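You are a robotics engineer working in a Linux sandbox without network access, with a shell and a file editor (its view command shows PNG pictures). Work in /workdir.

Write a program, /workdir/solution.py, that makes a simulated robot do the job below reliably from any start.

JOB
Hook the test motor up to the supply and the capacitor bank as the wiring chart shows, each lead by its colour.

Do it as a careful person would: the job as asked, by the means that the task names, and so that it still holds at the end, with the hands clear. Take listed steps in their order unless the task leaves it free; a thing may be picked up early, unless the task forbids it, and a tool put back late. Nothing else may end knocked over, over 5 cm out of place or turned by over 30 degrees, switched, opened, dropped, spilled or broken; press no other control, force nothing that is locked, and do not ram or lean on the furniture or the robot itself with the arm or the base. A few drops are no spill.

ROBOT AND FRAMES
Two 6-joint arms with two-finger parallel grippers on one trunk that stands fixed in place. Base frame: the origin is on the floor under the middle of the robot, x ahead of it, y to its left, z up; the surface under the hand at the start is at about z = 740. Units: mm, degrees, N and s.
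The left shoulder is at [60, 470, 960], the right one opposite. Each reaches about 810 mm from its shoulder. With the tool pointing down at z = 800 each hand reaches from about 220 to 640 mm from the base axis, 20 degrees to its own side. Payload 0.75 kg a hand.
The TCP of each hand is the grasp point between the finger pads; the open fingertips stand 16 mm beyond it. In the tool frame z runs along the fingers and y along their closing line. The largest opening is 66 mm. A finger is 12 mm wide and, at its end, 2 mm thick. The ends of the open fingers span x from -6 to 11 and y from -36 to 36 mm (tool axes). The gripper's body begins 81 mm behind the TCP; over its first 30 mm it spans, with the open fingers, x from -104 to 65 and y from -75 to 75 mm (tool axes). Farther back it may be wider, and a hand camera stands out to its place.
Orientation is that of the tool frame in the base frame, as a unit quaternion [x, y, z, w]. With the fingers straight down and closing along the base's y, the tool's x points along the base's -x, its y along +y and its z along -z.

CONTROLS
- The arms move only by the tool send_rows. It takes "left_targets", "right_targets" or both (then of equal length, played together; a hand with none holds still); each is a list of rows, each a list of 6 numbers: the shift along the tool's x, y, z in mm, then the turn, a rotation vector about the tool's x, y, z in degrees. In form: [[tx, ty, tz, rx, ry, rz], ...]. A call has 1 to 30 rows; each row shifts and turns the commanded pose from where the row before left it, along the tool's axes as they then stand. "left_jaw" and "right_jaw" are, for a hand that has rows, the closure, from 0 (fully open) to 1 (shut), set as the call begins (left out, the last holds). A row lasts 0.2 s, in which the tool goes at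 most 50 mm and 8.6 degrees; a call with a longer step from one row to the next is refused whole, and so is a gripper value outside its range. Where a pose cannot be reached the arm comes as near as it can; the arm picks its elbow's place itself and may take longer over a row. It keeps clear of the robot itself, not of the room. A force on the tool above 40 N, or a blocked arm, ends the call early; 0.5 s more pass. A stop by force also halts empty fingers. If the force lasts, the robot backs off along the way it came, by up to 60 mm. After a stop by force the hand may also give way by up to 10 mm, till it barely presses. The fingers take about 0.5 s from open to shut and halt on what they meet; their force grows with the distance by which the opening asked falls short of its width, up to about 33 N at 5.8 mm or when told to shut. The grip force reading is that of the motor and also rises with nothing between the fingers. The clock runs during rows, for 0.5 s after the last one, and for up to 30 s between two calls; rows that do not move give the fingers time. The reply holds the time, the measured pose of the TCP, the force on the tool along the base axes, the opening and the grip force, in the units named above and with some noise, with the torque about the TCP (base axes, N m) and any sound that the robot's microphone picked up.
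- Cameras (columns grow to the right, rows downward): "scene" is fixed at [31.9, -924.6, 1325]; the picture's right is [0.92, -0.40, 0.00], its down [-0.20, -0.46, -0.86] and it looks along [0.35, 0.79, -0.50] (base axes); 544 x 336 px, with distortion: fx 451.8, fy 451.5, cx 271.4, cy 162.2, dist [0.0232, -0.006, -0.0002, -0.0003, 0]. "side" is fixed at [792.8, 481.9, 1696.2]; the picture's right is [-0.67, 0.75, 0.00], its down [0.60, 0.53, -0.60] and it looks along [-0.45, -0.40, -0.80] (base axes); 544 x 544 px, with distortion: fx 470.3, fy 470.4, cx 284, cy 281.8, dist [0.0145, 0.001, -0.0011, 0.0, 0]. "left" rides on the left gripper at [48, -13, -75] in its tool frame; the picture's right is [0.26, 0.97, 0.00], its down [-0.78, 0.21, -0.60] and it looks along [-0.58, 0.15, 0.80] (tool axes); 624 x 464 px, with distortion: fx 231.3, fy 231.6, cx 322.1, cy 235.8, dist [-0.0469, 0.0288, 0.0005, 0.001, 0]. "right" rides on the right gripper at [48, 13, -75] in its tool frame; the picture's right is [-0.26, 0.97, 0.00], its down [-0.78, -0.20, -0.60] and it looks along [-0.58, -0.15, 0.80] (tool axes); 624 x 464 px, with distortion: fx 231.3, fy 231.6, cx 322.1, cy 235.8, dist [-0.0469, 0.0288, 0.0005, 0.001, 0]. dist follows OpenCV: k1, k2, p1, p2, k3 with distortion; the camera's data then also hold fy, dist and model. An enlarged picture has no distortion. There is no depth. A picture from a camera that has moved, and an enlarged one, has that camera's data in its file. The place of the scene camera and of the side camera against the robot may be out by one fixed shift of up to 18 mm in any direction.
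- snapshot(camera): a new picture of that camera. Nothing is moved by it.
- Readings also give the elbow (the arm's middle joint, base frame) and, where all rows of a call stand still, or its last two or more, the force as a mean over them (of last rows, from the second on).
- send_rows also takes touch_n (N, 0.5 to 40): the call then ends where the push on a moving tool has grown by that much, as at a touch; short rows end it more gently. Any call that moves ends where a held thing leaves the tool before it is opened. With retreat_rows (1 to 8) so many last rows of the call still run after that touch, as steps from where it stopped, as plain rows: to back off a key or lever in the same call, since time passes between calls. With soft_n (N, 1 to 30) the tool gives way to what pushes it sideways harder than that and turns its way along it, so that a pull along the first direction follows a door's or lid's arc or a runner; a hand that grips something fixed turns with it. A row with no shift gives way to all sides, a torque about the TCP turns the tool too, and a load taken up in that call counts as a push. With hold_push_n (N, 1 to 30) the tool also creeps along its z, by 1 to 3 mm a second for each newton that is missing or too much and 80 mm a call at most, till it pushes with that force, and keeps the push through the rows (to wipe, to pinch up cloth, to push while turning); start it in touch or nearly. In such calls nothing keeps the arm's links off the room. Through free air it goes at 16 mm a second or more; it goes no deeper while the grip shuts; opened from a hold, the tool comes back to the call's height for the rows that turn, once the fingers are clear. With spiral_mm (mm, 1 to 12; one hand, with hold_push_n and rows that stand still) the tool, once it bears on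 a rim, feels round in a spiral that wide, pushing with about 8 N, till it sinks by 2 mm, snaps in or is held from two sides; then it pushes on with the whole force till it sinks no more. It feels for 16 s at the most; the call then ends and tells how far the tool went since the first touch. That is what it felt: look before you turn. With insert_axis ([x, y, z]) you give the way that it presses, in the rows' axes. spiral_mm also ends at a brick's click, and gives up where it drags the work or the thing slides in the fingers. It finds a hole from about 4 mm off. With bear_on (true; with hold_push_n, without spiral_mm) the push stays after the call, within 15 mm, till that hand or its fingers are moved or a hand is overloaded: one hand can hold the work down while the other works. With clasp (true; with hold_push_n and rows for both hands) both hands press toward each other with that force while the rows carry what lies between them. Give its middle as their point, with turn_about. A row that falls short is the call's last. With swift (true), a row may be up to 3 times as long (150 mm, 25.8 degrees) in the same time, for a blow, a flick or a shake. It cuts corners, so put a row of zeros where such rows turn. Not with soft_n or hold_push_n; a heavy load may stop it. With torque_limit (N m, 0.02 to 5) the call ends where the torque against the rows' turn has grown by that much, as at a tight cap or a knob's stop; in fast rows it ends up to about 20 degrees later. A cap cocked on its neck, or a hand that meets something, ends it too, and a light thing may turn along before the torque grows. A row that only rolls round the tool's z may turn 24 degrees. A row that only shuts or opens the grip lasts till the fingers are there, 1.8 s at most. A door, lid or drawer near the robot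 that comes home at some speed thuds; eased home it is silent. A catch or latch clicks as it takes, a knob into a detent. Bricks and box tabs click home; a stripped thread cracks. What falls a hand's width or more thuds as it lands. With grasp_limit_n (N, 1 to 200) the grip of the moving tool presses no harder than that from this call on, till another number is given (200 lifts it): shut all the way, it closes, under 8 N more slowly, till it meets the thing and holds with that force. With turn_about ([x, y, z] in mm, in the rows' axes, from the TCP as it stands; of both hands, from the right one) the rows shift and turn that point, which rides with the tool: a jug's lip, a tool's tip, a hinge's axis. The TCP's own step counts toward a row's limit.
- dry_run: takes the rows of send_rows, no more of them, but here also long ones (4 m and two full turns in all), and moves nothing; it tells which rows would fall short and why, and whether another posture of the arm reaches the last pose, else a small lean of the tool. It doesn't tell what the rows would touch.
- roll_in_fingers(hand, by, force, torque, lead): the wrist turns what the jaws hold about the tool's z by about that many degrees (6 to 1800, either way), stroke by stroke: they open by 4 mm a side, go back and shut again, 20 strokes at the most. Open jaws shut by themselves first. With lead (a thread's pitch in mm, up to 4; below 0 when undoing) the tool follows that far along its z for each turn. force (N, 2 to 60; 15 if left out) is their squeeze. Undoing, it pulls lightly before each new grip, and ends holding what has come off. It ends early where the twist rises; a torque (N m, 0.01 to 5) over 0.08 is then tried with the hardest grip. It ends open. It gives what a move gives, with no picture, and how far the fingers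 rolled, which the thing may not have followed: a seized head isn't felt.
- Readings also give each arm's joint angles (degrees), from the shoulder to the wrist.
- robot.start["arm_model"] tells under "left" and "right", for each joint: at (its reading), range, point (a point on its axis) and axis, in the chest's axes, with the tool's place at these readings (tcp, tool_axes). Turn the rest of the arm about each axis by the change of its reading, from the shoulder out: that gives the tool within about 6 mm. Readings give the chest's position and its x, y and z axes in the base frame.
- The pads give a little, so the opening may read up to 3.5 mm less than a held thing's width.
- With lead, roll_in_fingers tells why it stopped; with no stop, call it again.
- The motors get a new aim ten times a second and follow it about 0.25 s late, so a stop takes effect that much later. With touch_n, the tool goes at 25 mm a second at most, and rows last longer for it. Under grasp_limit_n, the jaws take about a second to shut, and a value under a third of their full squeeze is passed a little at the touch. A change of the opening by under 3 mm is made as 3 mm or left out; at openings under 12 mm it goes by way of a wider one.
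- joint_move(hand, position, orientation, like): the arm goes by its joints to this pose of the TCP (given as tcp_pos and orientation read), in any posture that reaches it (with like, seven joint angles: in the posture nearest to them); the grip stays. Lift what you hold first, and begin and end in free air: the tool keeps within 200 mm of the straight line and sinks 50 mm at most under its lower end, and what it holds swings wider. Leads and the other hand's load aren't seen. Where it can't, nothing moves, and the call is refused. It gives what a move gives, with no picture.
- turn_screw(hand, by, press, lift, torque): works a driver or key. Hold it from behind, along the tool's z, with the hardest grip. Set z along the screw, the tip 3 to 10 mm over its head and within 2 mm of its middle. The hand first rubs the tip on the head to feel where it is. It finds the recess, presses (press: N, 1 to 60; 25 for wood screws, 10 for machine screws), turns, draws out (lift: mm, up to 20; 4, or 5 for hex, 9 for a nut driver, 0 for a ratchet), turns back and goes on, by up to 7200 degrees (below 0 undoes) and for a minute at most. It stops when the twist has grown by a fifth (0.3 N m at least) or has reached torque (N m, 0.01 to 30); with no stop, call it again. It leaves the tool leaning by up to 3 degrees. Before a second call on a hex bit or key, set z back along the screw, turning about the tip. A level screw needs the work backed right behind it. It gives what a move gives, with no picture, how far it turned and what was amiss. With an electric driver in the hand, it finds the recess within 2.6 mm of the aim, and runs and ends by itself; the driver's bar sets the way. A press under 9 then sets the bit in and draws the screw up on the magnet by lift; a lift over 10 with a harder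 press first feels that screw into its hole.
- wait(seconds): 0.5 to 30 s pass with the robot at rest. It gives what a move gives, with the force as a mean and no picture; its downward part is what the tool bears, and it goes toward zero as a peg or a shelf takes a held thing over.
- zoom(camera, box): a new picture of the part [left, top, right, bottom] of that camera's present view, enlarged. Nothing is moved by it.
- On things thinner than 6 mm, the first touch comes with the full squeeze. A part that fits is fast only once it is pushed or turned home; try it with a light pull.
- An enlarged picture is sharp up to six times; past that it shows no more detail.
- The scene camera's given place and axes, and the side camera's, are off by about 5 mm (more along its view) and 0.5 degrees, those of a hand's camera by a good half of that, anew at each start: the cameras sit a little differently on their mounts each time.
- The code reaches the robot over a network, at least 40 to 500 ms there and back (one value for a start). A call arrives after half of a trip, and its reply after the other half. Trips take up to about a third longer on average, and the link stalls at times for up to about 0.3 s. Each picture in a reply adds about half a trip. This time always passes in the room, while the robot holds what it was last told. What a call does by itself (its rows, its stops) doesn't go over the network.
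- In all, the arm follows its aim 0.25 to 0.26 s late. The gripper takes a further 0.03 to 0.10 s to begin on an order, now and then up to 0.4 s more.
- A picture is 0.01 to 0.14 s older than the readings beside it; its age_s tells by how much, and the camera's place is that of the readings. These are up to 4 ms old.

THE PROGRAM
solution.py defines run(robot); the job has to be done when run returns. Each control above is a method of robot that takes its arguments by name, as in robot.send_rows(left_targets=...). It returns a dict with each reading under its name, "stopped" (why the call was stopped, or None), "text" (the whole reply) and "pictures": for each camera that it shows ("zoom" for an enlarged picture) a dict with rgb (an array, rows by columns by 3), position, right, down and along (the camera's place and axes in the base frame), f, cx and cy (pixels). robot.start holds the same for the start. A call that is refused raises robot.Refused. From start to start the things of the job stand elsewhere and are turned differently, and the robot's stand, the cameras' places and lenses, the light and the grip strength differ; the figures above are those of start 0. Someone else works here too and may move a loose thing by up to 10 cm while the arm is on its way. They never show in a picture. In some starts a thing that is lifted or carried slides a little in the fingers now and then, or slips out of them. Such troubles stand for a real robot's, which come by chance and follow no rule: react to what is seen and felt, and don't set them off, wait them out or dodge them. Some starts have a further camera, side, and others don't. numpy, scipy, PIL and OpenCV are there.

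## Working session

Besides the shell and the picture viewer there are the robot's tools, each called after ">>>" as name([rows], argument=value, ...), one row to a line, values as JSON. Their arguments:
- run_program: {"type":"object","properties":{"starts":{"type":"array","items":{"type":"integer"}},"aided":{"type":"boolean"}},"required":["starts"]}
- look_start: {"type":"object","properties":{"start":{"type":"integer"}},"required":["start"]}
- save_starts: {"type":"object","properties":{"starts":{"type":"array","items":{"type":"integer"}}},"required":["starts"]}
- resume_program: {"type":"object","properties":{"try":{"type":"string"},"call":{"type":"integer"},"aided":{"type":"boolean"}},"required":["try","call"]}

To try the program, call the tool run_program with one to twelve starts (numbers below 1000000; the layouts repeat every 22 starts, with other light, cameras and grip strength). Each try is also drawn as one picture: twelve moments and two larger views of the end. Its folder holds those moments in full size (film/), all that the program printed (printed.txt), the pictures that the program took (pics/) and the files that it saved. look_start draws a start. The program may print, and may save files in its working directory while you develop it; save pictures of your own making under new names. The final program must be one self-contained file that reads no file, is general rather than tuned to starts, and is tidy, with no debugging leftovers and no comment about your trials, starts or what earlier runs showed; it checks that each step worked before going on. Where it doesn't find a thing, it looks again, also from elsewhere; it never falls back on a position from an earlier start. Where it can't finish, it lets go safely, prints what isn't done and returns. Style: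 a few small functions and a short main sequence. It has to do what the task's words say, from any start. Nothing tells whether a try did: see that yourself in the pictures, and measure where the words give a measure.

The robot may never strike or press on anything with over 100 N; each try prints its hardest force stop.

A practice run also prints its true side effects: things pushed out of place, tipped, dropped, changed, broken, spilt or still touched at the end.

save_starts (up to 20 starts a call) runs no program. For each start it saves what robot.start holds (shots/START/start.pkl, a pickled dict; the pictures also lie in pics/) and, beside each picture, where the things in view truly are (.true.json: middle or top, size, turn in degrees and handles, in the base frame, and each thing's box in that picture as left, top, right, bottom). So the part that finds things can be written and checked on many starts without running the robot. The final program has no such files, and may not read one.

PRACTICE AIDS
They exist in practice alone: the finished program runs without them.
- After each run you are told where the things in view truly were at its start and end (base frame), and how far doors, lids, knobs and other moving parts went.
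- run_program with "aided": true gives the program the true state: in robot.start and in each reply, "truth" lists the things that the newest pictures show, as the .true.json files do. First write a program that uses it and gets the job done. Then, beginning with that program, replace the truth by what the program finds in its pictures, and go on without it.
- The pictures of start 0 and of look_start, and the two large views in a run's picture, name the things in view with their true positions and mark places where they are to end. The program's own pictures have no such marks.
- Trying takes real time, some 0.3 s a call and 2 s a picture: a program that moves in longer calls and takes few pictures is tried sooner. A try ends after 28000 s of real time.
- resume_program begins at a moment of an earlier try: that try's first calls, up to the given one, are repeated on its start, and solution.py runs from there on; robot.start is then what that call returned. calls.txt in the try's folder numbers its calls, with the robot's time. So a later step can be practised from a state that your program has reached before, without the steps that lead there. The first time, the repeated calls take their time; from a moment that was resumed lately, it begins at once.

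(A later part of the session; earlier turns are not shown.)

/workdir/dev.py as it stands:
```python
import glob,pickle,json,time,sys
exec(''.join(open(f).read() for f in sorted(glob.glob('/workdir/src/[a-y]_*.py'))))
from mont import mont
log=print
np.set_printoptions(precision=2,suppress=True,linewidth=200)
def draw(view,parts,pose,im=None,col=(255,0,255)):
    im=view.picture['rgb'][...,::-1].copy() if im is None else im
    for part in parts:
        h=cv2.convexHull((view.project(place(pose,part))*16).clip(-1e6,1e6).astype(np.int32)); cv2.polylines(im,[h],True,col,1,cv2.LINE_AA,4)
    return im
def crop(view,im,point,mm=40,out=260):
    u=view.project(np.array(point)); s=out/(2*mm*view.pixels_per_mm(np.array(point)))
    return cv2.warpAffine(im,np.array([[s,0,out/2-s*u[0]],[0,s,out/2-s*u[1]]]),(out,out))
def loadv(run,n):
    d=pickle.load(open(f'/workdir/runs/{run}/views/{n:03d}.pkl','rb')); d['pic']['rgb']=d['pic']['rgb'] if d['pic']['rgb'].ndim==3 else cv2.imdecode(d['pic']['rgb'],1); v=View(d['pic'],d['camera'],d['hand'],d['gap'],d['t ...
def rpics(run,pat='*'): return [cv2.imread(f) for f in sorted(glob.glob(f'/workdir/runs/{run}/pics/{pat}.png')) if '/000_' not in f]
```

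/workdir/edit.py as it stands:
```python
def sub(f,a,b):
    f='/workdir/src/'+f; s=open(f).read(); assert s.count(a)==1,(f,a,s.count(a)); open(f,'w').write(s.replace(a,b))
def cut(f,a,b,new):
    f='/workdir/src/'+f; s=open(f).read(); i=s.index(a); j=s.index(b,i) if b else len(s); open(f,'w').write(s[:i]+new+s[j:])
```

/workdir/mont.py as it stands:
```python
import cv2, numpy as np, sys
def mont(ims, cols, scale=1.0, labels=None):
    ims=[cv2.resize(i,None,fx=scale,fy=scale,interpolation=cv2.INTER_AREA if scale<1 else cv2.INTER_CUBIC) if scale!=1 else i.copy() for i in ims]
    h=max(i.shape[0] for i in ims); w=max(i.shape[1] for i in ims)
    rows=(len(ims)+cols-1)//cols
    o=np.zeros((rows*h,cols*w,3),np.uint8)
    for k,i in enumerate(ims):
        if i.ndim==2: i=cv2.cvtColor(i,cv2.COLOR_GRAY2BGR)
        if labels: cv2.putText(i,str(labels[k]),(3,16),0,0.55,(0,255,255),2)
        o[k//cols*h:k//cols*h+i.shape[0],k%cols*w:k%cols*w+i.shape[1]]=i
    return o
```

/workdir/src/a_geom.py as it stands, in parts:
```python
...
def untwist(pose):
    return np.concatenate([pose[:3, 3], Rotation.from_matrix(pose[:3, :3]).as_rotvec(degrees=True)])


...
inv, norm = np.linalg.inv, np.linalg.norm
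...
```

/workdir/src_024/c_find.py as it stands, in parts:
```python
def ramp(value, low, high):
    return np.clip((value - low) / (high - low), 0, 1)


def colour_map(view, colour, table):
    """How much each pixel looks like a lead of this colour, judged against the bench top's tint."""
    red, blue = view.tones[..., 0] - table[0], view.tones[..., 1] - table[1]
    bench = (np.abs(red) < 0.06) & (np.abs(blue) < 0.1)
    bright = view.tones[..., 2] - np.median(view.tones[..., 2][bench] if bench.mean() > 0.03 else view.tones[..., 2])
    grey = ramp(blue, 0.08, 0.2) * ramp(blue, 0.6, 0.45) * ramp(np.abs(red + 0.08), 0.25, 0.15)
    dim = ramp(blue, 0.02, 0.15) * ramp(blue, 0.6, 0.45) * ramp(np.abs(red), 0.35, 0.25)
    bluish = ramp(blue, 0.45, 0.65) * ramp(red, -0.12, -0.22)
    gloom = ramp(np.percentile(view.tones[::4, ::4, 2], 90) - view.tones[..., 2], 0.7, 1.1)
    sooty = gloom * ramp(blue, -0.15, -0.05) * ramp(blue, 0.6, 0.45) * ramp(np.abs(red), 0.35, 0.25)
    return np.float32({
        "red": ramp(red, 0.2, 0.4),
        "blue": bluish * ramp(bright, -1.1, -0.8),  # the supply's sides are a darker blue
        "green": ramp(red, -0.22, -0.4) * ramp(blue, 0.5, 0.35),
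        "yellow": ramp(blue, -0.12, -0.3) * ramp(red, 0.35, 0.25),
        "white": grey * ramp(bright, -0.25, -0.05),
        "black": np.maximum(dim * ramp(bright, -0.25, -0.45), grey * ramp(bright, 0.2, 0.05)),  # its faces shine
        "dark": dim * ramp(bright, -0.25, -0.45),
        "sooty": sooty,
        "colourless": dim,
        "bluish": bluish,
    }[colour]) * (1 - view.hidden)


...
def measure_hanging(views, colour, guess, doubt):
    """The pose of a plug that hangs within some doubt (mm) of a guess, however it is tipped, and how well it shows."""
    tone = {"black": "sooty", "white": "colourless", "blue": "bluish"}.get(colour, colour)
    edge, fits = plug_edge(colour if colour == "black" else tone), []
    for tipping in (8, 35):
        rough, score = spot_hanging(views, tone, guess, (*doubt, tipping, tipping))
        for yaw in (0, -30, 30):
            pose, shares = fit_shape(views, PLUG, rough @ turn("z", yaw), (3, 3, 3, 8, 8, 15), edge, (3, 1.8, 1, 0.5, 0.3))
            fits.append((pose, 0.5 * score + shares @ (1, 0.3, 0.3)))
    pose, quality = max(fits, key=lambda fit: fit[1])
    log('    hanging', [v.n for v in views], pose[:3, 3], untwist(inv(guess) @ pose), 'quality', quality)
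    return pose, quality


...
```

View /workdir/v/a.png

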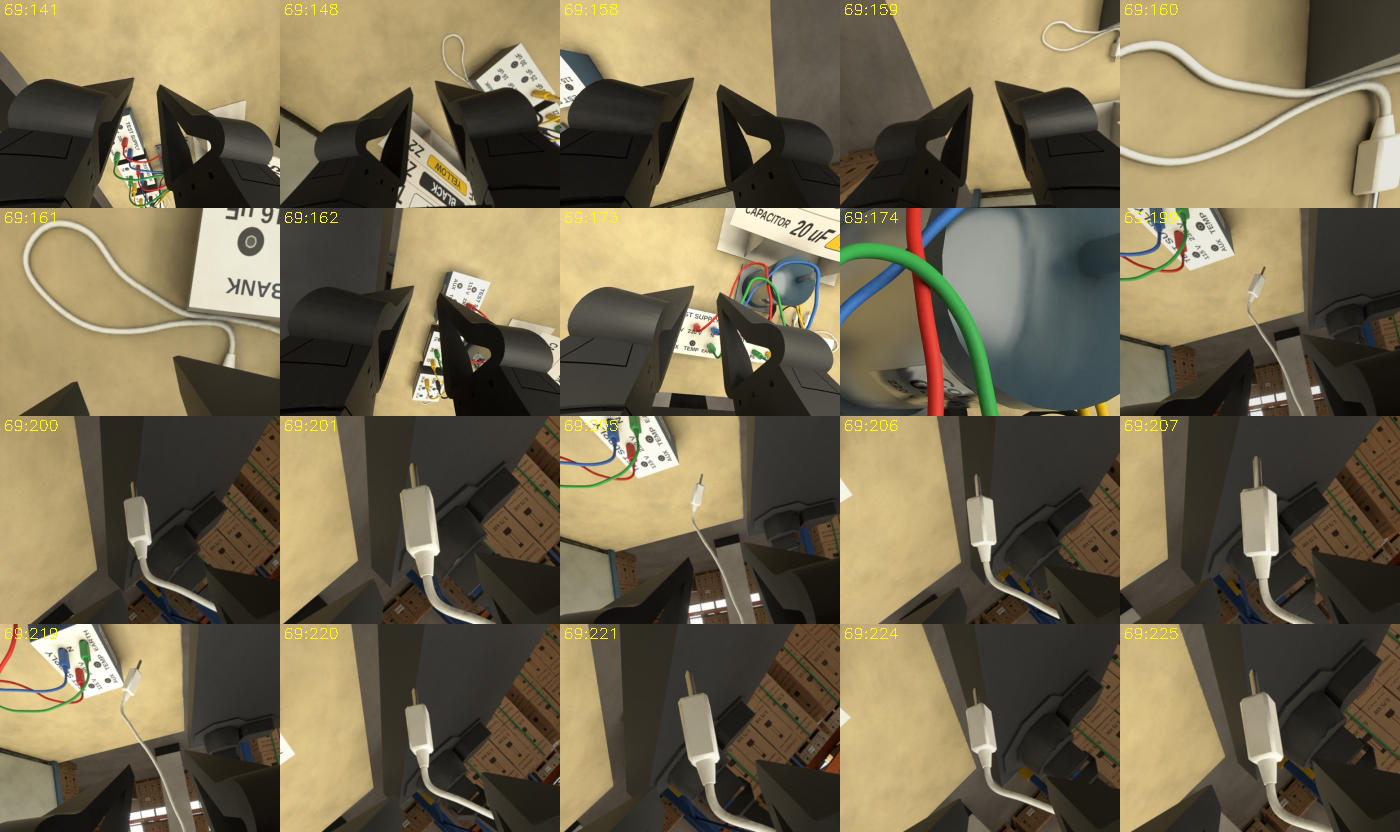

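```bash
cd /workdir && cat src/b_view.py; cat src/d_panel.py
```

```text
class View:
    """A picture with its camera's pose, as the arm's readings have it."""

    def __init__(self, picture, camera=None, hand=None, gap=None, tint=None):
        self.picture, self.hand, self.gap, self.tint, self.maps = picture, hand, gap, tint, {}
        self.camera = camera_pose(picture) if camera is None else camera
        self.size = np.array(picture["rgb"].shape[1::-1])
        logs = np.log(cv2.GaussianBlur(picture["rgb"].astype(np.float32), (0, 0), 0.8) + 6)
        self.tones = logs @ np.float32([[1, -0.5, 1 / 3], [-1, -0.5, 1 / 3], [0, 1, 1 / 3]])
        self.hidden = np.zeros(logs.shape[:2], np.float32)
        if hand is not None:
            self.hide(finger(gap, 1) + finger(gap, -1), [hand])

    def project(self, points):
        local = (points - self.camera[:3, 3]) @ self.camera[:3, :3]
        depth = np.maximum(local[..., 2], 1)
        x, y = local[..., 0] / depth, local[..., 1] / depth
        p = self.picture
        if "dist" in p:
            k1, k2, p1, p2, _ = p["dist"]
            r = np.minimum(x * x + y * y, 4)
            gain = 1 + k1 * r + k2 * r * r
            x, y = x * gain + 2 * p1 * x * y + p2 * (r + 2 * x * x), y * gain + p1 * (r + 2 * y * y) + 2 * p2 * x * y
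        return np.stack([p["f"] * x + p["cx"], p.get("fy", p["f"]) * y + p["cy"]], -1)

    def cover(self, parts):
        """The pixels that these convex pieces cover."""
        mask = np.zeros(self.size[::-1], np.float32)
        for part in parts:
            corners = self.project(part).clip(-2e4, 2e4).astype(np.int32)
            cv2.fillConvexPoly(mask, cv2.convexHull(corners), 1)
        return mask

    def hide(self, parts, poses):
        """Leaves out of all searches what a shape covers at these poses."""
        self.hidden = np.maximum(self.hidden, self.cover([place(pose, part) for pose in poses for part in parts]))

    def likeness(self, colour):
        if colour not in self.maps:
            self.maps[colour] = colour_map(self, colour, self.tint)
        return self.maps[colour]

    def pixels_per_mm(self, point):
        return self.picture["f"] / max((point - self.camera[:3, 3]) @ self.camera[:3, 2], 1)


def camera_pose(picture):
    axes = np.c_[picture["right"], picture["down"], picture["along"]]
    return frame(Rotation.from_matrix(axes).as_matrix(), picture["position"])


def sample(image, pixels, outside=0):
    return cv2.remap(image, np.float32(pixels), None, cv2.INTER_LINEAR, borderValue=(outside,) * 3)


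def outline(view, parts, pose, spacing):
    """Points on the visible silhouette of convex pieces, their outward normals in the picture, and their pieces."""
    hulls = [view.project(place(pose, part)).astype(np.float32) for part in parts]
    order = [cv2.convexHull(hull, returnPoints=False)[:, 0] for hull in hulls]
    points, normals, pieces = [], [], []
    for k, (part, hull, ring_order) in enumerate(zip(parts, hulls, order)):
        corners, flat = part[np.r_[ring_order, ring_order[0]]], hull[np.r_[ring_order, ring_order[0]]]
        steps = np.diff(flat, axis=0)
        run = np.r_[0, np.cumsum(norm(steps, axis=1))]
        if run[-1] < 4:
            continue
        at = np.linspace(0, run[-1], int(np.clip(run[-1] / spacing, 8, 120)), endpoint=False) + 0.01
        edge = np.searchsorted(run, at) - 1
        share = ((at - run[edge]) / (run[edge + 1] - run[edge]))[:, None]
        pixels = flat[edge] + share * steps[edge]
        free = np.ones(len(at), bool)
        for j, other in enumerate(hulls):
            if j != k and np.all(other.min(0) < flat.max(0) + 2) and np.all(other.max(0) > flat.min(0) - 2):
                free &= [cv2.pointPolygonTest(other[order[j]], (float(u), float(v)), True) < -1.5 for u, v in pixels]
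        points.append((corners[edge] + share * (corners[edge + 1] - corners[edge]))[free])
        normals.append((steps[edge][:, ::-1] * (1, -1) / norm(steps[edge], axis=1)[:, None])[free])
        pieces.append(np.full(free.sum(), k))
    if not points:
        return np.zeros((0, 3)), np.zeros((0, 2)), np.zeros(0, int)
    return np.vstack(points), np.vstack(normals), np.concatenate(pieces)


def find_edges(view, points, normals, pieces, reach, strength):
    """For each outline point the best edge within reach (pixels) along its normal; NaN where there is none."""
    offsets = np.arange(-np.ceil(reach) - 3, np.ceil(reach) + 3.1, 0.5)
    pixels = view.project(points)
    lines = pixels[:, None] + offsets[:, None] * normals[:, None]
    score = strength(view, lines, pieces)
    usable = ndimage.maximum_filter1d(sample(view.hidden, lines, 1), 11, axis=1) < 0.1
    peak = (score >= ndimage.maximum_filter1d(score, 5, axis=1)) & usable & (np.abs(offsets) <= reach)
    best = np.argmax(score * peak * (1 - 0.4 * (offsets / reach) ** 2), axis=1).clip(1, len(offsets) - 2)
    before, top, after = (score[np.arange(len(best)), best + k] for k in (-1, 0, 1))
    offset = offsets[best] + 0.25 * (after - before) / np.maximum(2 * top - before - after, 1e-6)
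    found = peak[np.arange(len(best)), best] & (top > 1)
    return np.where(found, (pixels * normals).sum(1) + offset, np.nan), usable[:, len(offsets) // 2]


def fit_shape(views, parts, guess, spread, strength, reaches, start=None):
    """Moves a shape onto the edges in the views.

    The pose may leave the guess by about spread (mm and degrees, in the shape's axes); reaches are the search
    widths of the rounds in mm. Gives the pose, and for each piece the share of its visible outline on an edge.
    """
    spread = np.array(spread, float)
    x = np.zeros(6) if start is None else untwist(inv(guess) @ start) / spread
    for reach in reaches:
        pose, seen = guess @ twist(x * spread), []
        for view in views:
            scale = np.median([view.pixels_per_mm(place(pose, part).mean(0)) for part in parts])
            points, normals, pieces = outline(view, parts, pose, max(scale, 2))
            if len(points):
                width = max(reach * scale, 2)
                goal, visible = find_edges(view, place(pose, points), normals, pieces, width, strength)
                seen.append((view, points[visible], normals[visible], goal[visible], pieces[visible], width))
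        if not seen:
            return pose, np.zeros(len(parts))

        def misses(x):
            pose = guess @ twist(x * spread)
            return np.concatenate([((view.project(place(pose, points)) * normals).sum(1) - goal) / width
                                   for view, points, normals, goal, _, width in seen])

        for _ in range(5):
            miss = misses(x)
            good = np.isfinite(miss)
            slope = np.array([misses(x + 0.01 * e) - miss for e in np.eye(6)]).T[good] / 0.01
            weighted = slope.T * 3 / (1 + (miss[good] / 0.4) ** 2)
            x = x - np.linalg.solve(weighted @ slope + np.eye(6), weighted @ miss[good] + x)
    hit, pieces = np.abs(misses(x)) < 0.6, np.concatenate([s[4] for s in seen])
    shares = np.bincount(pieces, hit, len(parts)) / np.maximum(np.bincount(pieces, minlength=len(parts)), 8)
    return guess @ twist(x * spread), shares


def dark_edge(view, lines, pieces=None):
    """Edge strength for things that are darker than what surrounds them."""
    bright = np.exp(sample(view.tones, lines)[..., 2])
    return ndimage.gaussian_filter1d(bright, 1.5, axis=1, order=1) / (bright.max(1, keepdims=True) * 0.01)


def plug_edge(colour):
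    """Edge strength for a plug: its colour ends at the rim of body and boot, and the bare pin has any rim."""
    def strength(view, lines, pieces):
        change = norm(ndimage.gaussian_filter1d(sample(view.tones, lines), 1.5, axis=1, order=1) * (1, 1, 0.4), axis=2)
        rim = np.minimum(change, 0.02 + change / 4) / 0.006
        likeness = ndimage.uniform_filter1d(sample(view.likeness(colour), lines), 5, axis=1)
        inside = np.maximum(np.roll(likeness, 5, axis=1), 0.7 if colour == "white" else 0.1)
        body = dark_edge(view, lines) if colour == "black" else rim * (0.1 + inside * (1 - np.roll(likeness, -5, axis=1)))
        return np.where(pieces[:, None] == 1, 0.9 * rim, body)
    return strength


# The panel's frame lies in the motor's middle rear socket, with the base frame's axes.
BOXES = {"supply": (165, 8, "115 V,230 V,N,AUX,TEMP,EARTH"), "motor": (0, 0, "U1,U2,Z1,TH,PE,Z2"),
         "capacitor": (-165, 8, "COM,12 uF,16 uF,20 uF,25 uF,30 uF")}
SOCKETS = {label: np.array([-40.0 * (k // 3), y + 42 * (1 - k % 3), z])
           for y, z, labels in BOXES.values() for k, label in enumerate(labels.split(","))}
SOCKET_RINGS = [ring(7.1, 0, 24) + at for at in SOCKETS.values()]
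BOX_HEIGHT = 48.0
PANEL_Z = TABLE_Z + BOX_HEIGHT


def search_panel(view, guess, spread):
    """The pose near the guess at which the most sockets fall on dark rings in white."""
    bright = np.exp(view.tones[..., 2]) * (1 - view.hidden)
    white = np.percentile(bright, 98)
    inner = ring(4.8, 0, 6)
    outer = np.array([(11, 0, 0), (8, 8, 0), (8, -8, 0), (0, 11, 0), (0, -11, 0), (0, 20, 0), (0, -20, 0)])
    pivot = 0.3 * view.camera[:3, 3] + 0.7 * view.hand[:3, 3]
    spots = place(guess, np.vstack([at + np.vstack([inner, outer]) for at in SOCKETS.values()])) - pivot

    def score(sixes, _):
        shade = sample(bright, view.project(moved(spots, sixes) + pivot)).reshape(len(sixes), len(SOCKETS), -1)
        ground = np.sort(shade[..., len(inner):], axis=-1)[..., 1:4].mean(-1) + 1
        return (ramp(1 - shade[..., :len(inner)].mean(-1) / ground, 0.1, 0.7) * ramp(ground / white, 0.2, 0.6)).sum(1)

    return shift(pivot) @ evolve(score, spread, 0.03)[0] @ shift(-pivot) @ guess


def fit_panel(view, panel):
    """The panel's pose as a picture has it, and how much of each socket's rim shows."""
    return fit_shape([view], SOCKET_RINGS, panel, (2, 2, 2, 0.7, 0.7, 0.7), dark_edge, (2.5, 1.5, 0.7))


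def spot_panel(view):
    """A rough pose of the panel, from the row of three white tops."""
    bright = np.exp(view.tones[..., 2])
    white = np.float32(ramp(bright / np.percentile(bright, 98), 0.7, 0.85) * ramp(view.tones[..., 1] - view.tint[1], 0.05, 0.15))
    flat, points = top_view(view, white, (150, -500), (800, 500), PANEL_Z + 5, 0.25)
    best = (-np.inf, None)
    for yaw in range(-20, 21, 5):
        x, y, _ = np.moveaxis(place(turn("z", -yaw), block(range(-160, 161, 4), range(-300, 301, 4), (0,))), -1, 0)
        edge = np.maximum(np.abs(x + 16) - 52, np.abs(np.abs(np.abs(y) - 82.5) - 82.5) - 69)
        pattern = np.where(edge < 0, 1, -1.0 * (edge < 25)).reshape(81, -1)
        score = cv2.filter2D(flat, -1, pattern, borderType=cv2.BORDER_CONSTANT)
        at = points.reshape(-1, 3)[score.argmax()]
        best = max(best, (score.max(), shift(at[0], at[1], PANEL_Z) @ turn("z", yaw)), key=lambda item: item[0])
    return best[1]
```

```bash
cd /workdir && cat > t69.py <<'E'
from dev import *
import dev
log=lambda *a:None; dev.log=log
old=colour_map
def variant(kind):
    def cm(view,colour,table):
        m=old(view,colour,table)
        if colour=='colourless' and kind:
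            m=m*(1-ramp(np.percentile(view.tones[::4,::4,2],kind[0])-view.tones[...,2],kind[1],kind[2]))
        return m
    return cm
cases=[]
for r in sorted(glob.glob('runs/02[124]_start*')):
    seq=[]
    for f in sorted(glob.glob(r+'/views/*.pkl')):
        d=pickle.load(open(f,'rb'))
        if d['caller']=='sight_hanging' and d['loc'].get('colour')=='white':
            w=d['loc']['width']; n=int(f[-7:-4])
            if w==280 and d['loc']['ahead']==38: seq=[n]; continue
            seq.append(n); cases.append((r.split('/')[1],seq[-3:],{280:(25,25,35),130:(6,4,5),90:(3,2,2)}[w],d['loc']['plug']))
print(len(cases))
pickle.dump(cases,open('/tmp/white.pkl','wb'))
part=int(sys.argv[1])
for r,ns,doubt,g in cases[part::2]:
    out=[]
    for kind in (None,(98,0.9,1.3)):
        dev.colour_map=variant(kind)
        p,q=dev.measure_hanging([loadv(r,n) for n in ns],'white',g,doubt); out.append((p,q))
    print(r,ns,'%.2f %.2f'%(out[0][1],out[1][1]),untwist(inv(out[0][0])@out[1][0]).round(0),flush=True)
E
(python3 t69.py 0 > /tmp/o0 & python3 t69.py 1 > /tmp/o1; wait; cat /tmp/o0 /tmp/o1 | sort | cut -c1-110)
```

```text
024_start59 [104, 105] 1.76 2.05 [ 6. -1. -2. 11. 11. 69.]
024_start59 [106, 107, 108] 1.99 1.98 [ 0. -0. -0. -0. -1. -0.]
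024_start59 [106, 107] 2.03 2.01 [-0.  0.  0.  0.  0.  2.]
024_start59 [107, 108, 109] 2.12 2.10 [-0.  0.  0.  0.  0.  0.]
024_start59 [111, 112] 2.20 2.22 [-0.  0. -0. -1. -0. -0.]
024_start59 [113, 114, 115] 1.77 2.13 [ 0.  0. -0. -0.  0. -1.]
024_start59 [113, 114] 2.17 2.18 [-0. -0.  0.  0. -0. -0.]
024_start59 [114, 115, 116] 1.38 1.89 [-0. -0.  0. -0.  0. -2.]
024_start69 [189, 190] 1.91 2.18 [ 1.  0.  0.  0. -0. -1.]
024_start69 [191, 192, 193] 1.54 1.54 [ 0.  0.  0.  0. -0.  0.]
024_start69 [191, 192] 1.53 1.56 [ 0. -0. -0.  0. -0. -0.]
024_start69 [192, 193, 194] 1.67 1.66 [ 0.  0.  0.  1. -0.  0.]
024_start69 [196, 197] 2.15 2.15 [-0. -0.  0.  0. -1. -0.]
024_start69 [198, 199, 200] 1.72 2.05 [ 0. -0. -0.  0.  0. -4.]
024_start69 [198, 199] 2.19 2.19 [-0.  0.  0. -0. -0.  0.]
024_start69 [199, 200, 201] 1.02 1.95 [-1.  1.  0. -2. -4.  4.]
024_start69 [202, 203] 2.17 2.17 [  0.  -0.  -0.   0.   0. -89.]
024_start69 [204, 205, 206] 1.81 2.02 [ 0.  1. -0.  1. -1. -1.]
024_start69 [204, 205] 2.23 2.23 [ 0.  0.  0. -0.  0. -4.]
024_start69 [205, 206, 207] 1.24 1.91 [ 0.  0.  0.  0. -0. -8.]
024_start69 [208, 209] 2.20 2.21 [ 0.  0. -0. -0.  1.  0.]
024_start69 [218, 219, 220] 1.47 1.94 [-0.  0.  0. -3. -6.  0.]
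024_start69 [218, 219] 1.97 1.97 [ 0. -0. -0.  0.  0. -0.]
024_start69 [219, 220, 221] 0.93 1.80 [-0.  0.  0. -3. -6.  1.]
024_start69 [222, 223, 224] 1.60 1.87 [ 1.  1. -0.  2. -1. -1.]
024_start69 [222, 223] 2.07 2.09 [-0. -0.  0. -0. -0. -0.]
024_start69 [223, 224, 225] 1.30 1.76 [ 0.  0.  0. -0.  0. -3.]
024_start70 [178, 179, 180] 2.25 2.25 [ 0.  0. -0. -0.  0. -0.]
024_start70 [178, 179] 2.28 2.28 [ 0.  0. -0.  0. -0.  0.]
024_start70 [179, 180, 181] 2.19 2.26 [ 0. -0. -0.  0.  0. -0.]
024_start88 [109, 110, 111] 1.77 1.79 [ 0. -0.  0. -0. -0. -0.]
024_start88 [109, 110] 1.94 1.94 [ 0.  0. -0.  0. -0.  0.]
024_start88 [110, 111, 112] 1.58 1.63 [ 0. -0. -0. -0. -0.  0.]
33
33
```

```bash
cd /workdir && python3 - <<'E'
from edit import *
sub('c_find.py','''    gloom = ramp(np.percentile(view.tones[::4, ::4, 2], 90) - view.tones[..., 2], 0.7, 1.1)
    sooty = gloom *''','''    gloom, shade = (top - view.tones[..., 2] for top in np.percentile(view.tones[::4, ::4, 2], (90, 98)))
    sooty = ramp(gloom, 0.7, 1.1) *''')
sub('c_find.py','"colourless": dim,','"pale": dim * ramp(shade, 1.3, 0.9),')
sub('c_find.py','"white": "colourless"','"white": "pale"')
E
./mk.sh && (python3 mock.py 1 | tail -3 | cut -c1-700 & python3 mock.py 9 440 0.2 25 | tail -3 | cut -c1-700; wait)
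```

```text
black twist 68; blue twist -108; red twist 57; green twist -50; white twist 67; Not done: the yellow lead is not plugged into 20 uF.
Not done: the yellow lead is not plugged into Z2.
mock done 1 1437 room plug_in/advance -2; slack change_places/hand_over 13; slack roll_over/hand_over 16
red twist -80; blue twist -69; black twist 118; white twist -57; green twist 3; Not done: the yellow lead is not plugged into 20 uF.
Not done: the yellow lead is not plugged into Z2.
mock done 9 1490 room pick/advance -11; room plug_in/advance -3; slack change_places/hand_over 19; slack roll_over/hand_over 11
```

>>> run_program(starts=[111,117,119,120,122,124,126,127], aided=false)

```text
start 111: the program ran to its end; ended at 1325 s after 697 calls; force stops 0; side effects: none; picture: runs/028_start111/film.png
truly, at the start (base frame, mm): red test lead middle [306.0, 210.0, 743.0]; red test plug middle [435.0, 244.0, 746.0], turned -83.0 degrees; red test plug middle [440.0, 199.0, 746.0], turned -83.0 degrees; blue test lead middle [410.0, 395.0, 744.0]; blue test plug middle [544.0, 418.0, 746.0], turned -86.0 degrees; blue test plug middle [540.0, 375.0, 746.0], turned -89.0 degrees; green test lead middle [435.0, 326.0, 743.0]; green test plug middle [563.0, 295.0, 746.0], turned -109.0 degrees; green test plug middle [549.0, 252.0, 746.0], turned -115.0 degrees; white test lead middle [376.0, -341.0, 743.0]; white test plug middle [509.0, -329.0, 746.0], turned -94.0 degrees; white test plug middle [506.0, -374.0, 746.0], turned -94.0 degrees; black test lead middle [504.0, -477.0, 743.0]; black test plug middle [605.0, -387.0, 746.0], turned -62.0 degrees; black test plug middle [626.0, -427.0, 746.0], turned -62.0 degrees; yellow test lead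 middle [312.0, -455.0, 743.0]
truly, at the end (base frame, mm): red test lead middle [464.0, 39.0, 830.0]; red test plug middle [401.0, 115.0, 803.0], turned 80.0 degrees; red test plug middle [401.0, -8.0, 795.0], turned -20.0 degrees; blue test lead middle [466.0, 9.0, 834.0]; blue test plug middle [401.0, 73.0, 803.0], turned 89.0 degrees; blue test plug middle [401.0, -50.0, 795.0], turned -20.0 degrees; green test lead middle [433.0, -8.0, 865.0]; green test plug middle [361.0, -50.0, 795.0], turned -20.0 degrees; green test plug middle [361.0, 73.0, 803.0], turned 90.0 degrees; white test lead middle [435.0, 62.0, 858.0]; white test plug middle [361.0, 115.0, 803.0], turned 159.0 degrees; white test plug middle [361.0, -8.0, 795.0], turned 80.0 degrees; black test lead middle [468.0, -125.0, 817.0]; black test plug middle [401.0, -92.0, 795.0], turned 160.0 degrees; black test plug middle [401.0, -173.0, 803.0], turned 90.0 degrees; yellow test lead middle [435.0, -129.0, 838.0]

start 117: the program ran to its end; ended at 5258 s after 3053 calls; force stops 7, the hardest at 40 N; side effects: none; picture: runs/028_start117/film.png
truly, at the start (base frame, mm): red test lead middle [548.0, 333.0, 743.0]; red test plug middle [655.0, 352.0, 746.0], turned -58.0 degrees; red test plug middle [678.0, 313.0, 746.0], turned -58.0 degrees; blue test lead middle [425.0, 493.0, 743.0]; blue test plug middle [558.0, 482.0, 746.0], turned -104.0 degrees; blue test plug middle [547.0, 438.0, 746.0], turned -104.0 degrees; green test lead middle [358.0, 273.0, 743.0]; green test plug middle [483.0, 322.0, 746.0], turned -78.0 degrees; green test plug middle [492.0, 278.0, 746.0], turned -78.0 degrees; white test lead middle [422.0, -336.0, 745.0]; white test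 plug middle [520.0, -251.0, 746.0], turned -66.0 degrees; white test plug middle [555.0, -292.0, 747.0], turned -60.0 degrees; black test lead middle [566.0, -372.0, 743.0]; black test plug middle [693.0, -410.0, 746.0], turned -117.0 degrees; black test plug middle [675.0, -451.0, 746.0], turned -116.0 degrees; yellow test lead middle [420.0, -339.0, 745.0]
truly, at the end (base frame, mm): red test lead middle [504.0, 114.0, 825.0]; red test plug middle [451.0, 165.0, 803.0], turned 89.0 degrees; red test plug middle [451.0, 42.0, 795.0], turned -81.0 degrees; blue test lead middle [519.0, 36.0, 869.0]; blue test plug middle [451.0, 0.0, 795.0], turned 0.0 degrees; blue test plug middle [451.0, 123.0, 803.0], turned 88.0 degrees; green test lead middle [488.0, 66.0, 856.0]; green test plug middle [411.0, 123.0, 803.0], turned 112.0 degrees; green test plug middle [411.0, 0.0, 795.0], turned -10.0 degrees; white test lead middle [417.0, -34.0, 826.0]; white test plug middle [416.0, 74.0, 760.0], turned -171.0 degrees; white test plug middle [377.0, -38.0, 747.0], turned 170.0 degrees; black test lead middle [430.0, -196.0, 791.0]; black test plug middle [485.0, -358.0, 749.0], turned 155.0 degrees; black test plug middle [451.0, -42.0, 798.0], turned 161.0 degrees; yellow test lead middle [445.0, -89.0, 844.0]
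Not done: the white lead is not plugged into TEMP.
Not done: the white lead is not plugged into TH.
Not done: the black lead is not plugged into COM.

start 119: the program ran to its end; ended at 2014 s after 1119 calls; force stops 5, the hardest at 42 N; side effects: none; picture: runs/028_start119/film.png
truly, at the start (base frame, mm): red test lead middle [427.0, 368.0, 743.0]; red test plug middle [525.0, 460.0, 746.0], turned -57.0 degrees; red test plug middle [549.0, 422.0, 746.0], turned -57.0 degrees; blue test lead middle [282.0, 560.0, 743.0]; blue test plug middle [407.0, 607.0, 746.0], turned -79.0 degrees; blue test plug middle [415.0, 562.0, 746.0], turned -79.0 degrees; green test lead middle [443.0, 230.0, 753.0]; green test plug middle [555.0, 257.0, 746.0], turned -88.0 degrees; green test plug middle [557.0, 212.0, 746.0], turned -88.0 degrees; white test lead middle [386.0, -196.0, 743.0]; white test plug middle [503.0, -127.0, 746.0], turned -91.0 degrees; white test plug middle [502.0, -172.0, 746.0], turned -91.0 degrees; black test lead middle [383.0, -450.0, 743.0]; black test plug middle [515.0, -427.0, 746.0], turned -90.0 degrees; black test plug middle [515.0, -472.0, 746.0], turned -90.0 degrees; yellow test lead middle [334.0, -373.0, 743.0]
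truly, at the end (base frame, mm): red test lead middle [418.0, 146.0, 824.0]; red test plug middle [351.0, 215.0, 803.0], turned 179.0 degrees; red test plug middle [351.0, 92.0, 795.0], turned -69.0 degrees; blue test lead middle [416.0, 112.0, 826.0]; blue test plug middle [351.0, 173.0, 803.0], turned 88.0 degrees; blue test plug middle [351.0, 50.0, 795.0], turned 21.0 degrees; green test lead middle [386.0, 116.0, 835.0]; green test plug middle [311.0, 173.0, 803.0], turned 120.0 degrees; green test plug middle [311.0, 50.0, 795.0], turned 31.0 degrees; white test lead middle [380.0, 152.0, 841.0]; white test plug middle [311.0, 215.0, 803.0], turned -100.0 degrees; white test plug middle [311.0, 92.0, 795.0], turned 99.0 degrees; black test lead middle [419.0, -2.0, 875.0]; black test plug middle [351.0, -73.0, 803.0], turned 119.0 degrees; black test plug middle [351.0, 8.0, 795.0], turned -169.0 degrees; yellow test lead middle [363.0, 21.0, 869.0]

start 120: the program ran to its end; ended at 1469 s after 806 calls; force stops 0; side effects: none; picture: runs/028_start120/film.png
truly, at the start (base frame, mm): red test lead middle [501.0, 349.0, 743.0]; red test plug middle [626.0, 301.0, 746.0], turned -120.0 degrees; red test plug middle [603.0, 263.0, 746.0], turned -120.0 degrees; blue test lead middle [433.0, 568.0, 743.0]; blue test plug middle [559.0, 524.0, 746.0], turned -119.0 degrees; blue test plug middle [537.0, 485.0, 746.0], turned -119.0 degrees; green test lead middle [396.0, 263.0, 743.0]; green test plug middle [517.0, 254.0, 746.0], turned -86.0 degrees; green test plug middle [520.0, 209.0, 746.0], turned -86.0 degrees; white test lead middle [368.0, -256.0, 743.0]; white test plug middle [505.0, -255.0, 746.0], turned -112.0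 degrees; white test plug middle [488.0, -297.0, 746.0], turned -112.0 degrees; black test lead middle [391.0, -564.0, 743.0]; black test plug middle [504.0, -491.0, 746.0], turned -67.0 degrees; black test plug middle [522.0, -532.0, 746.0], turned -67.0 degrees; yellow test lead middle [487.0, -412.0, 743.0]
truly, at the end (base frame, mm): red test lead middle [464.0, 94.0, 827.0]; red test plug middle [401.0, 165.0, 803.0], turned 81.0 degrees; red test plug middle [401.0, 42.0, 795.0], turned -2.0 degrees; blue test lead middle [472.0, 58.0, 885.0]; blue test plug middle [401.0, 0.0, 795.0], turned 43.0 degrees; blue test plug middle [401.0, 123.0, 803.0], turned 100.0 degrees; green test lead middle [421.0, 68.0, 881.0]; green test plug middle [361.0, 123.0, 803.0], turned -100.0 degrees; green test plug middle [361.0, 0.0, 795.0], turned 1.0 degrees; white test lead middle [426.0, 83.0, 870.0]; white test plug middle [361.0, 165.0, 803.0], turned 180.0 degrees; white test plug middle [361.0, 42.0, 795.0], turned -91.0 degrees; black test lead middle [470.0, -75.0, 822.0]; black test plug middle [401.0, -42.0, 795.0], turned 169.0 degrees; black test plug middle [401.0, -123.0, 803.0], turned 90.0 degrees; yellow test lead middle [434.0, -74.0, 838.0]

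start 122: the program ran to its end; ended at 1507 s after 760 calls; force stops 0; side effects: none; picture: runs/028_start122/film.png
truly, at the start (base frame, mm): red test lead middle [371.0, 449.0, 745.0]; red test plug middle [503.0, 435.0, 747.0], turned -105.0 degrees; red test plug middle [493.0, 392.0, 746.0], turned -107.0 degrees; blue test lead middle [400.0, 485.0, 744.0]; blue test plug middle [494.0, 580.0, 746.0], turned -53.0 degrees; blue test plug middle [520.0, 544.0, 746.0], turned -55.0 degrees; green test lead middle [491.0, 328.0, 743.0]; green test plug middle [616.0, 374.0, 746.0], turned -80.0 degrees; green test plug middle [625.0, 330.0, 746.0], turned -80.0 degrees; white test lead middle [393.0, -227.0, 743.0]; white test plug middle [525.0, -188.0, 746.0], turned -81.0 degrees; white test plug middle [522.0, -231.0, 746.0], turned -84.0 degrees; black test lead middle [305.0, -522.0, 743.0]; black test plug middle [416.0, -448.0, 746.0], turned -66.0 degrees; black test plug middle [435.0, -489.0, 746.0], turned -66.0 degrees; yellow test lead middle [430.0, -282.0, 744.0]
truly, at the end (base frame, mm): red test lead middle [508.0, 156.0, 811.0]; red test plug middle [451.0, 215.0, 803.0], turned 89.0 degrees; red test plug middle [451.0, 92.0, 795.0], turned 41.0 degrees; blue test lead middle [528.0, 101.0, 857.0]; blue test plug middle [451.0, 50.0, 795.0], turned 110.0 degrees; blue test plug middle [451.0, 173.0, 803.0], turned 10.0 degrees; green test lead middle [475.0, 118.0, 863.0]; green test plug middle [411.0, 173.0, 803.0], turned 99.0 degrees; green test plug middle [411.0, 50.0, 795.0], turned 20.0 degrees; white test lead middle [467.0, 181.0, 864.0]; white test plug middle [411.0, 215.0, 803.0], turned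 176.0 degrees; white test plug middle [411.0, 92.0, 795.0], turned 110.0 degrees; black test lead middle [523.0, -24.0, 830.0]; black test plug middle [451.0, 8.0, 795.0], turned -170.0 degrees; black test plug middle [451.0, -73.0, 803.0], turned 89.0 degrees; yellow test lead middle [486.0, -22.0, 844.0]

start 124: the program ran to its end; ended at 1916 s after 1025 calls; force stops 1, the hardest at 40 N; side effects: none; picture: runs/028_start124/film.png
truly, at the start (base frame, mm): red test lead middle [594.0, 403.0, 744.0]; red test plug middle [727.0, 400.0, 746.0], turned -100.0 degrees; red test plug middle [720.0, 356.0, 746.0], turned -100.0 degrees; blue test lead middle [547.0, 486.0, 743.0]; blue test plug middle [673.0, 442.0, 746.0], turned -119.0 degrees; blue test plug middle [651.0, 402.0, 746.0], turned -119.0 degrees; green test lead middle [475.0, 285.0, 743.0]; green test plug middle [608.0, 280.0, 746.0], turned -102.0 degrees; green test plug middle [599.0, 236.0, 746.0], turned -102.0 degrees; white test lead middle [393.0, -382.0, 743.0]; white test plug middle [481.0, -281.0, 746.0], turned -51.0 degrees; white test plug middle [509.0, -316.0, 746.0], turned -51.0 degrees; black test lead middle [352.0, -477.0, 743.0]; black test plug middle [479.0, -433.0, 746.0], turned -80.0 degrees; black test plug middle [486.0, -477.0, 746.0], turned -80.0 degrees; yellow test lead middle [594.0, -310.0, 743.0]
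truly, at the end (base frame, mm): red test lead middle [571.0, 97.0, 833.0]; red test plug middle [501.0, 42.0, 795.0], turned 111.0 degrees; red test plug middle [501.0, 165.0, 803.0], turned 2.0 degrees; blue test lead middle [569.0, 63.0, 833.0]; blue test plug middle [501.0, 123.0, 803.0], turned 99.0 degrees; blue test plug middle [501.0, 0.0, 795.0], turned -2.0 degrees; green test lead middle [532.0, 57.0, 846.0]; green test plug middle [461.0, 123.0, 803.0], turned 89.0 degrees; green test plug middle [461.0, 0.0, 795.0], turned -2.0 degrees; white test lead middle [539.0, 113.0, 839.0]; white test plug middle [461.0, 42.0, 795.0], turned 101.0 degrees; white test plug middle [461.0, 165.0, 803.0], turned -180.0 degrees; black test lead middle [569.0, -108.0, 832.0]; black test plug middle [501.0, -123.0, 803.0], turned -90.0 degrees; black test plug middle [501.0, -42.0, 795.0], turned 168.0 degrees; yellow test lead middle [532.0, -78.0, 828.0]

start 126: the program ran to its end; ended at 1389 s after 767 calls; force stops 0; side effects: none; picture: runs/028_start126/film.png
truly, at the start (base frame, mm): red test lead middle [471.0, 343.0, 747.0]; red test plug middle [592.0, 288.0, 746.0], turned -126.0 degrees; red test plug middle [566.0, 252.0, 746.0], turned -126.0 degrees; blue test lead middle [422.0, 383.0, 743.0]; blue test plug middle [556.0, 386.0, 746.0], turned -98.0 degrees; blue test plug middle [549.0, 342.0, 746.0], turned -98.0 degrees; green test lead middle [376.0, 325.0, 743.0]; green test plug middle [508.0, 303.0, 746.0], turned -109.0 degrees; green test plug middle [493.0, 261.0, 746.0], turned -109.0 degrees; white test lead middle [368.0, -385.0, 744.0]; white test plug middle [470.0, -295.0, 746.0], turned -55.0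 degrees; white test plug middle [490.0, -336.0, 746.0], turned -60.0 degrees; black test lead middle [460.0, -494.0, 743.0]; black test plug middle [595.0, -490.0, 746.0], turned -119.0 degrees; black test plug middle [573.0, -529.0, 746.0], turned -119.0 degrees; yellow test lead middle [352.0, -458.0, 744.0]
truly, at the end (base frame, mm): red test lead middle [461.0, 41.0, 834.0]; red test plug middle [401.0, 115.0, 803.0], turned 80.0 degrees; red test plug middle [401.0, -8.0, 795.0], turned -19.0 degrees; blue test lead middle [465.0, 9.0, 829.0]; blue test plug middle [401.0, 73.0, 803.0], turned 90.0 degrees; blue test plug middle [401.0, -50.0, 795.0], turned -30.0 degrees; green test lead middle [421.0, -4.0, 897.0]; green test plug middle [361.0, -50.0, 795.0], turned -20.0 degrees; green test plug middle [361.0, 73.0, 803.0], turned 81.0 degrees; white test lead middle [367.0, 80.0, 839.0]; white test plug middle [361.0, -8.0, 795.0], turned 159.0 degrees; white test plug middle [361.0, 115.0, 806.0], turned 171.0 degrees; black test lead middle [389.0, -89.0, 838.0]; black test plug middle [401.0, -173.0, 803.0], turned 92.0 degrees; black test plug middle [401.0, -92.0, 795.0], turned 158.0 degrees; yellow test lead middle [435.0, -129.0, 856.0]

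start 127: the program ran to its end; ended at 3854 s after 2116 calls; force stops 6, the hardest at 40 N; side effects: none; picture: runs/028_start127/film.png
truly, at the start (base frame, mm): red test lead middle [607.0, 375.0, 743.0]; red test plug middle [737.0, 372.0, 746.0], turned -95.0 degrees; red test plug middle [733.0, 327.0, 746.0], turned -95.0 degrees; blue test lead middle [540.0, 444.0, 743.0]; blue test plug middle [646.0, 519.0, 746.0], turned -57.0 degrees; blue test plug middle [671.0, 481.0, 746.0], turned -57.0 degrees; green test lead middle [379.0, 341.0, 743.0]; green test plug middle [508.0, 377.0, 746.0], turned -84.0 degrees; green test plug middle [513.0, 332.0, 746.0], turned -84.0 degrees; white test lead middle [355.0, -201.0, 744.0]; white test plug middle [489.0, -197.0, 746.0], turned -98.0 degrees; white test plug middle [483.0, -242.0, 747.0], turned -98.0 degrees; black test lead middle [584.0, -386.0, 743.0]; black test plug middle [708.0, -332.0, 746.0], turned -97.0 degrees; black test plug middle [703.0, -376.0, 746.0], turned -97.0 degrees; yellow test lead middle [469.0, -284.0, 743.0]
truly, at the end (base frame, mm): red test lead middle [577.0, 132.0, 853.0]; red test plug middle [501.0, 92.0, 795.0], turned -39.0 degrees; red test plug middle [501.0, 215.0, 803.0], turned 90.0 degrees; blue test lead middle [577.0, 102.0, 869.0]; blue test plug middle [501.0, 50.0, 795.0], turned 30.0 degrees; blue test plug middle [501.0, 173.0, 803.0], turned 89.0 degrees; green test lead middle [414.0, 93.0, 811.0]; green test plug middle [461.0, 50.0, 796.0], turned 23.0 degrees; green test plug middle [461.0, 173.0, 803.0], turned -80.0 degrees; white test lead middle [502.0, 191.0, 849.0]; white test plug middle [461.0, 215.0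, 804.0], turned 180.0 degrees; white test plug middle [461.0, 92.0, 795.0], turned 120.0 degrees; black test lead middle [562.0, -22.0, 826.0]; black test plug middle [501.0, 8.0, 795.0], turned -11.0 degrees; black test plug middle [501.0, -73.0, 803.0], turned 90.0 degrees; yellow test lead middle [472.0, -33.0, 846.0]
```

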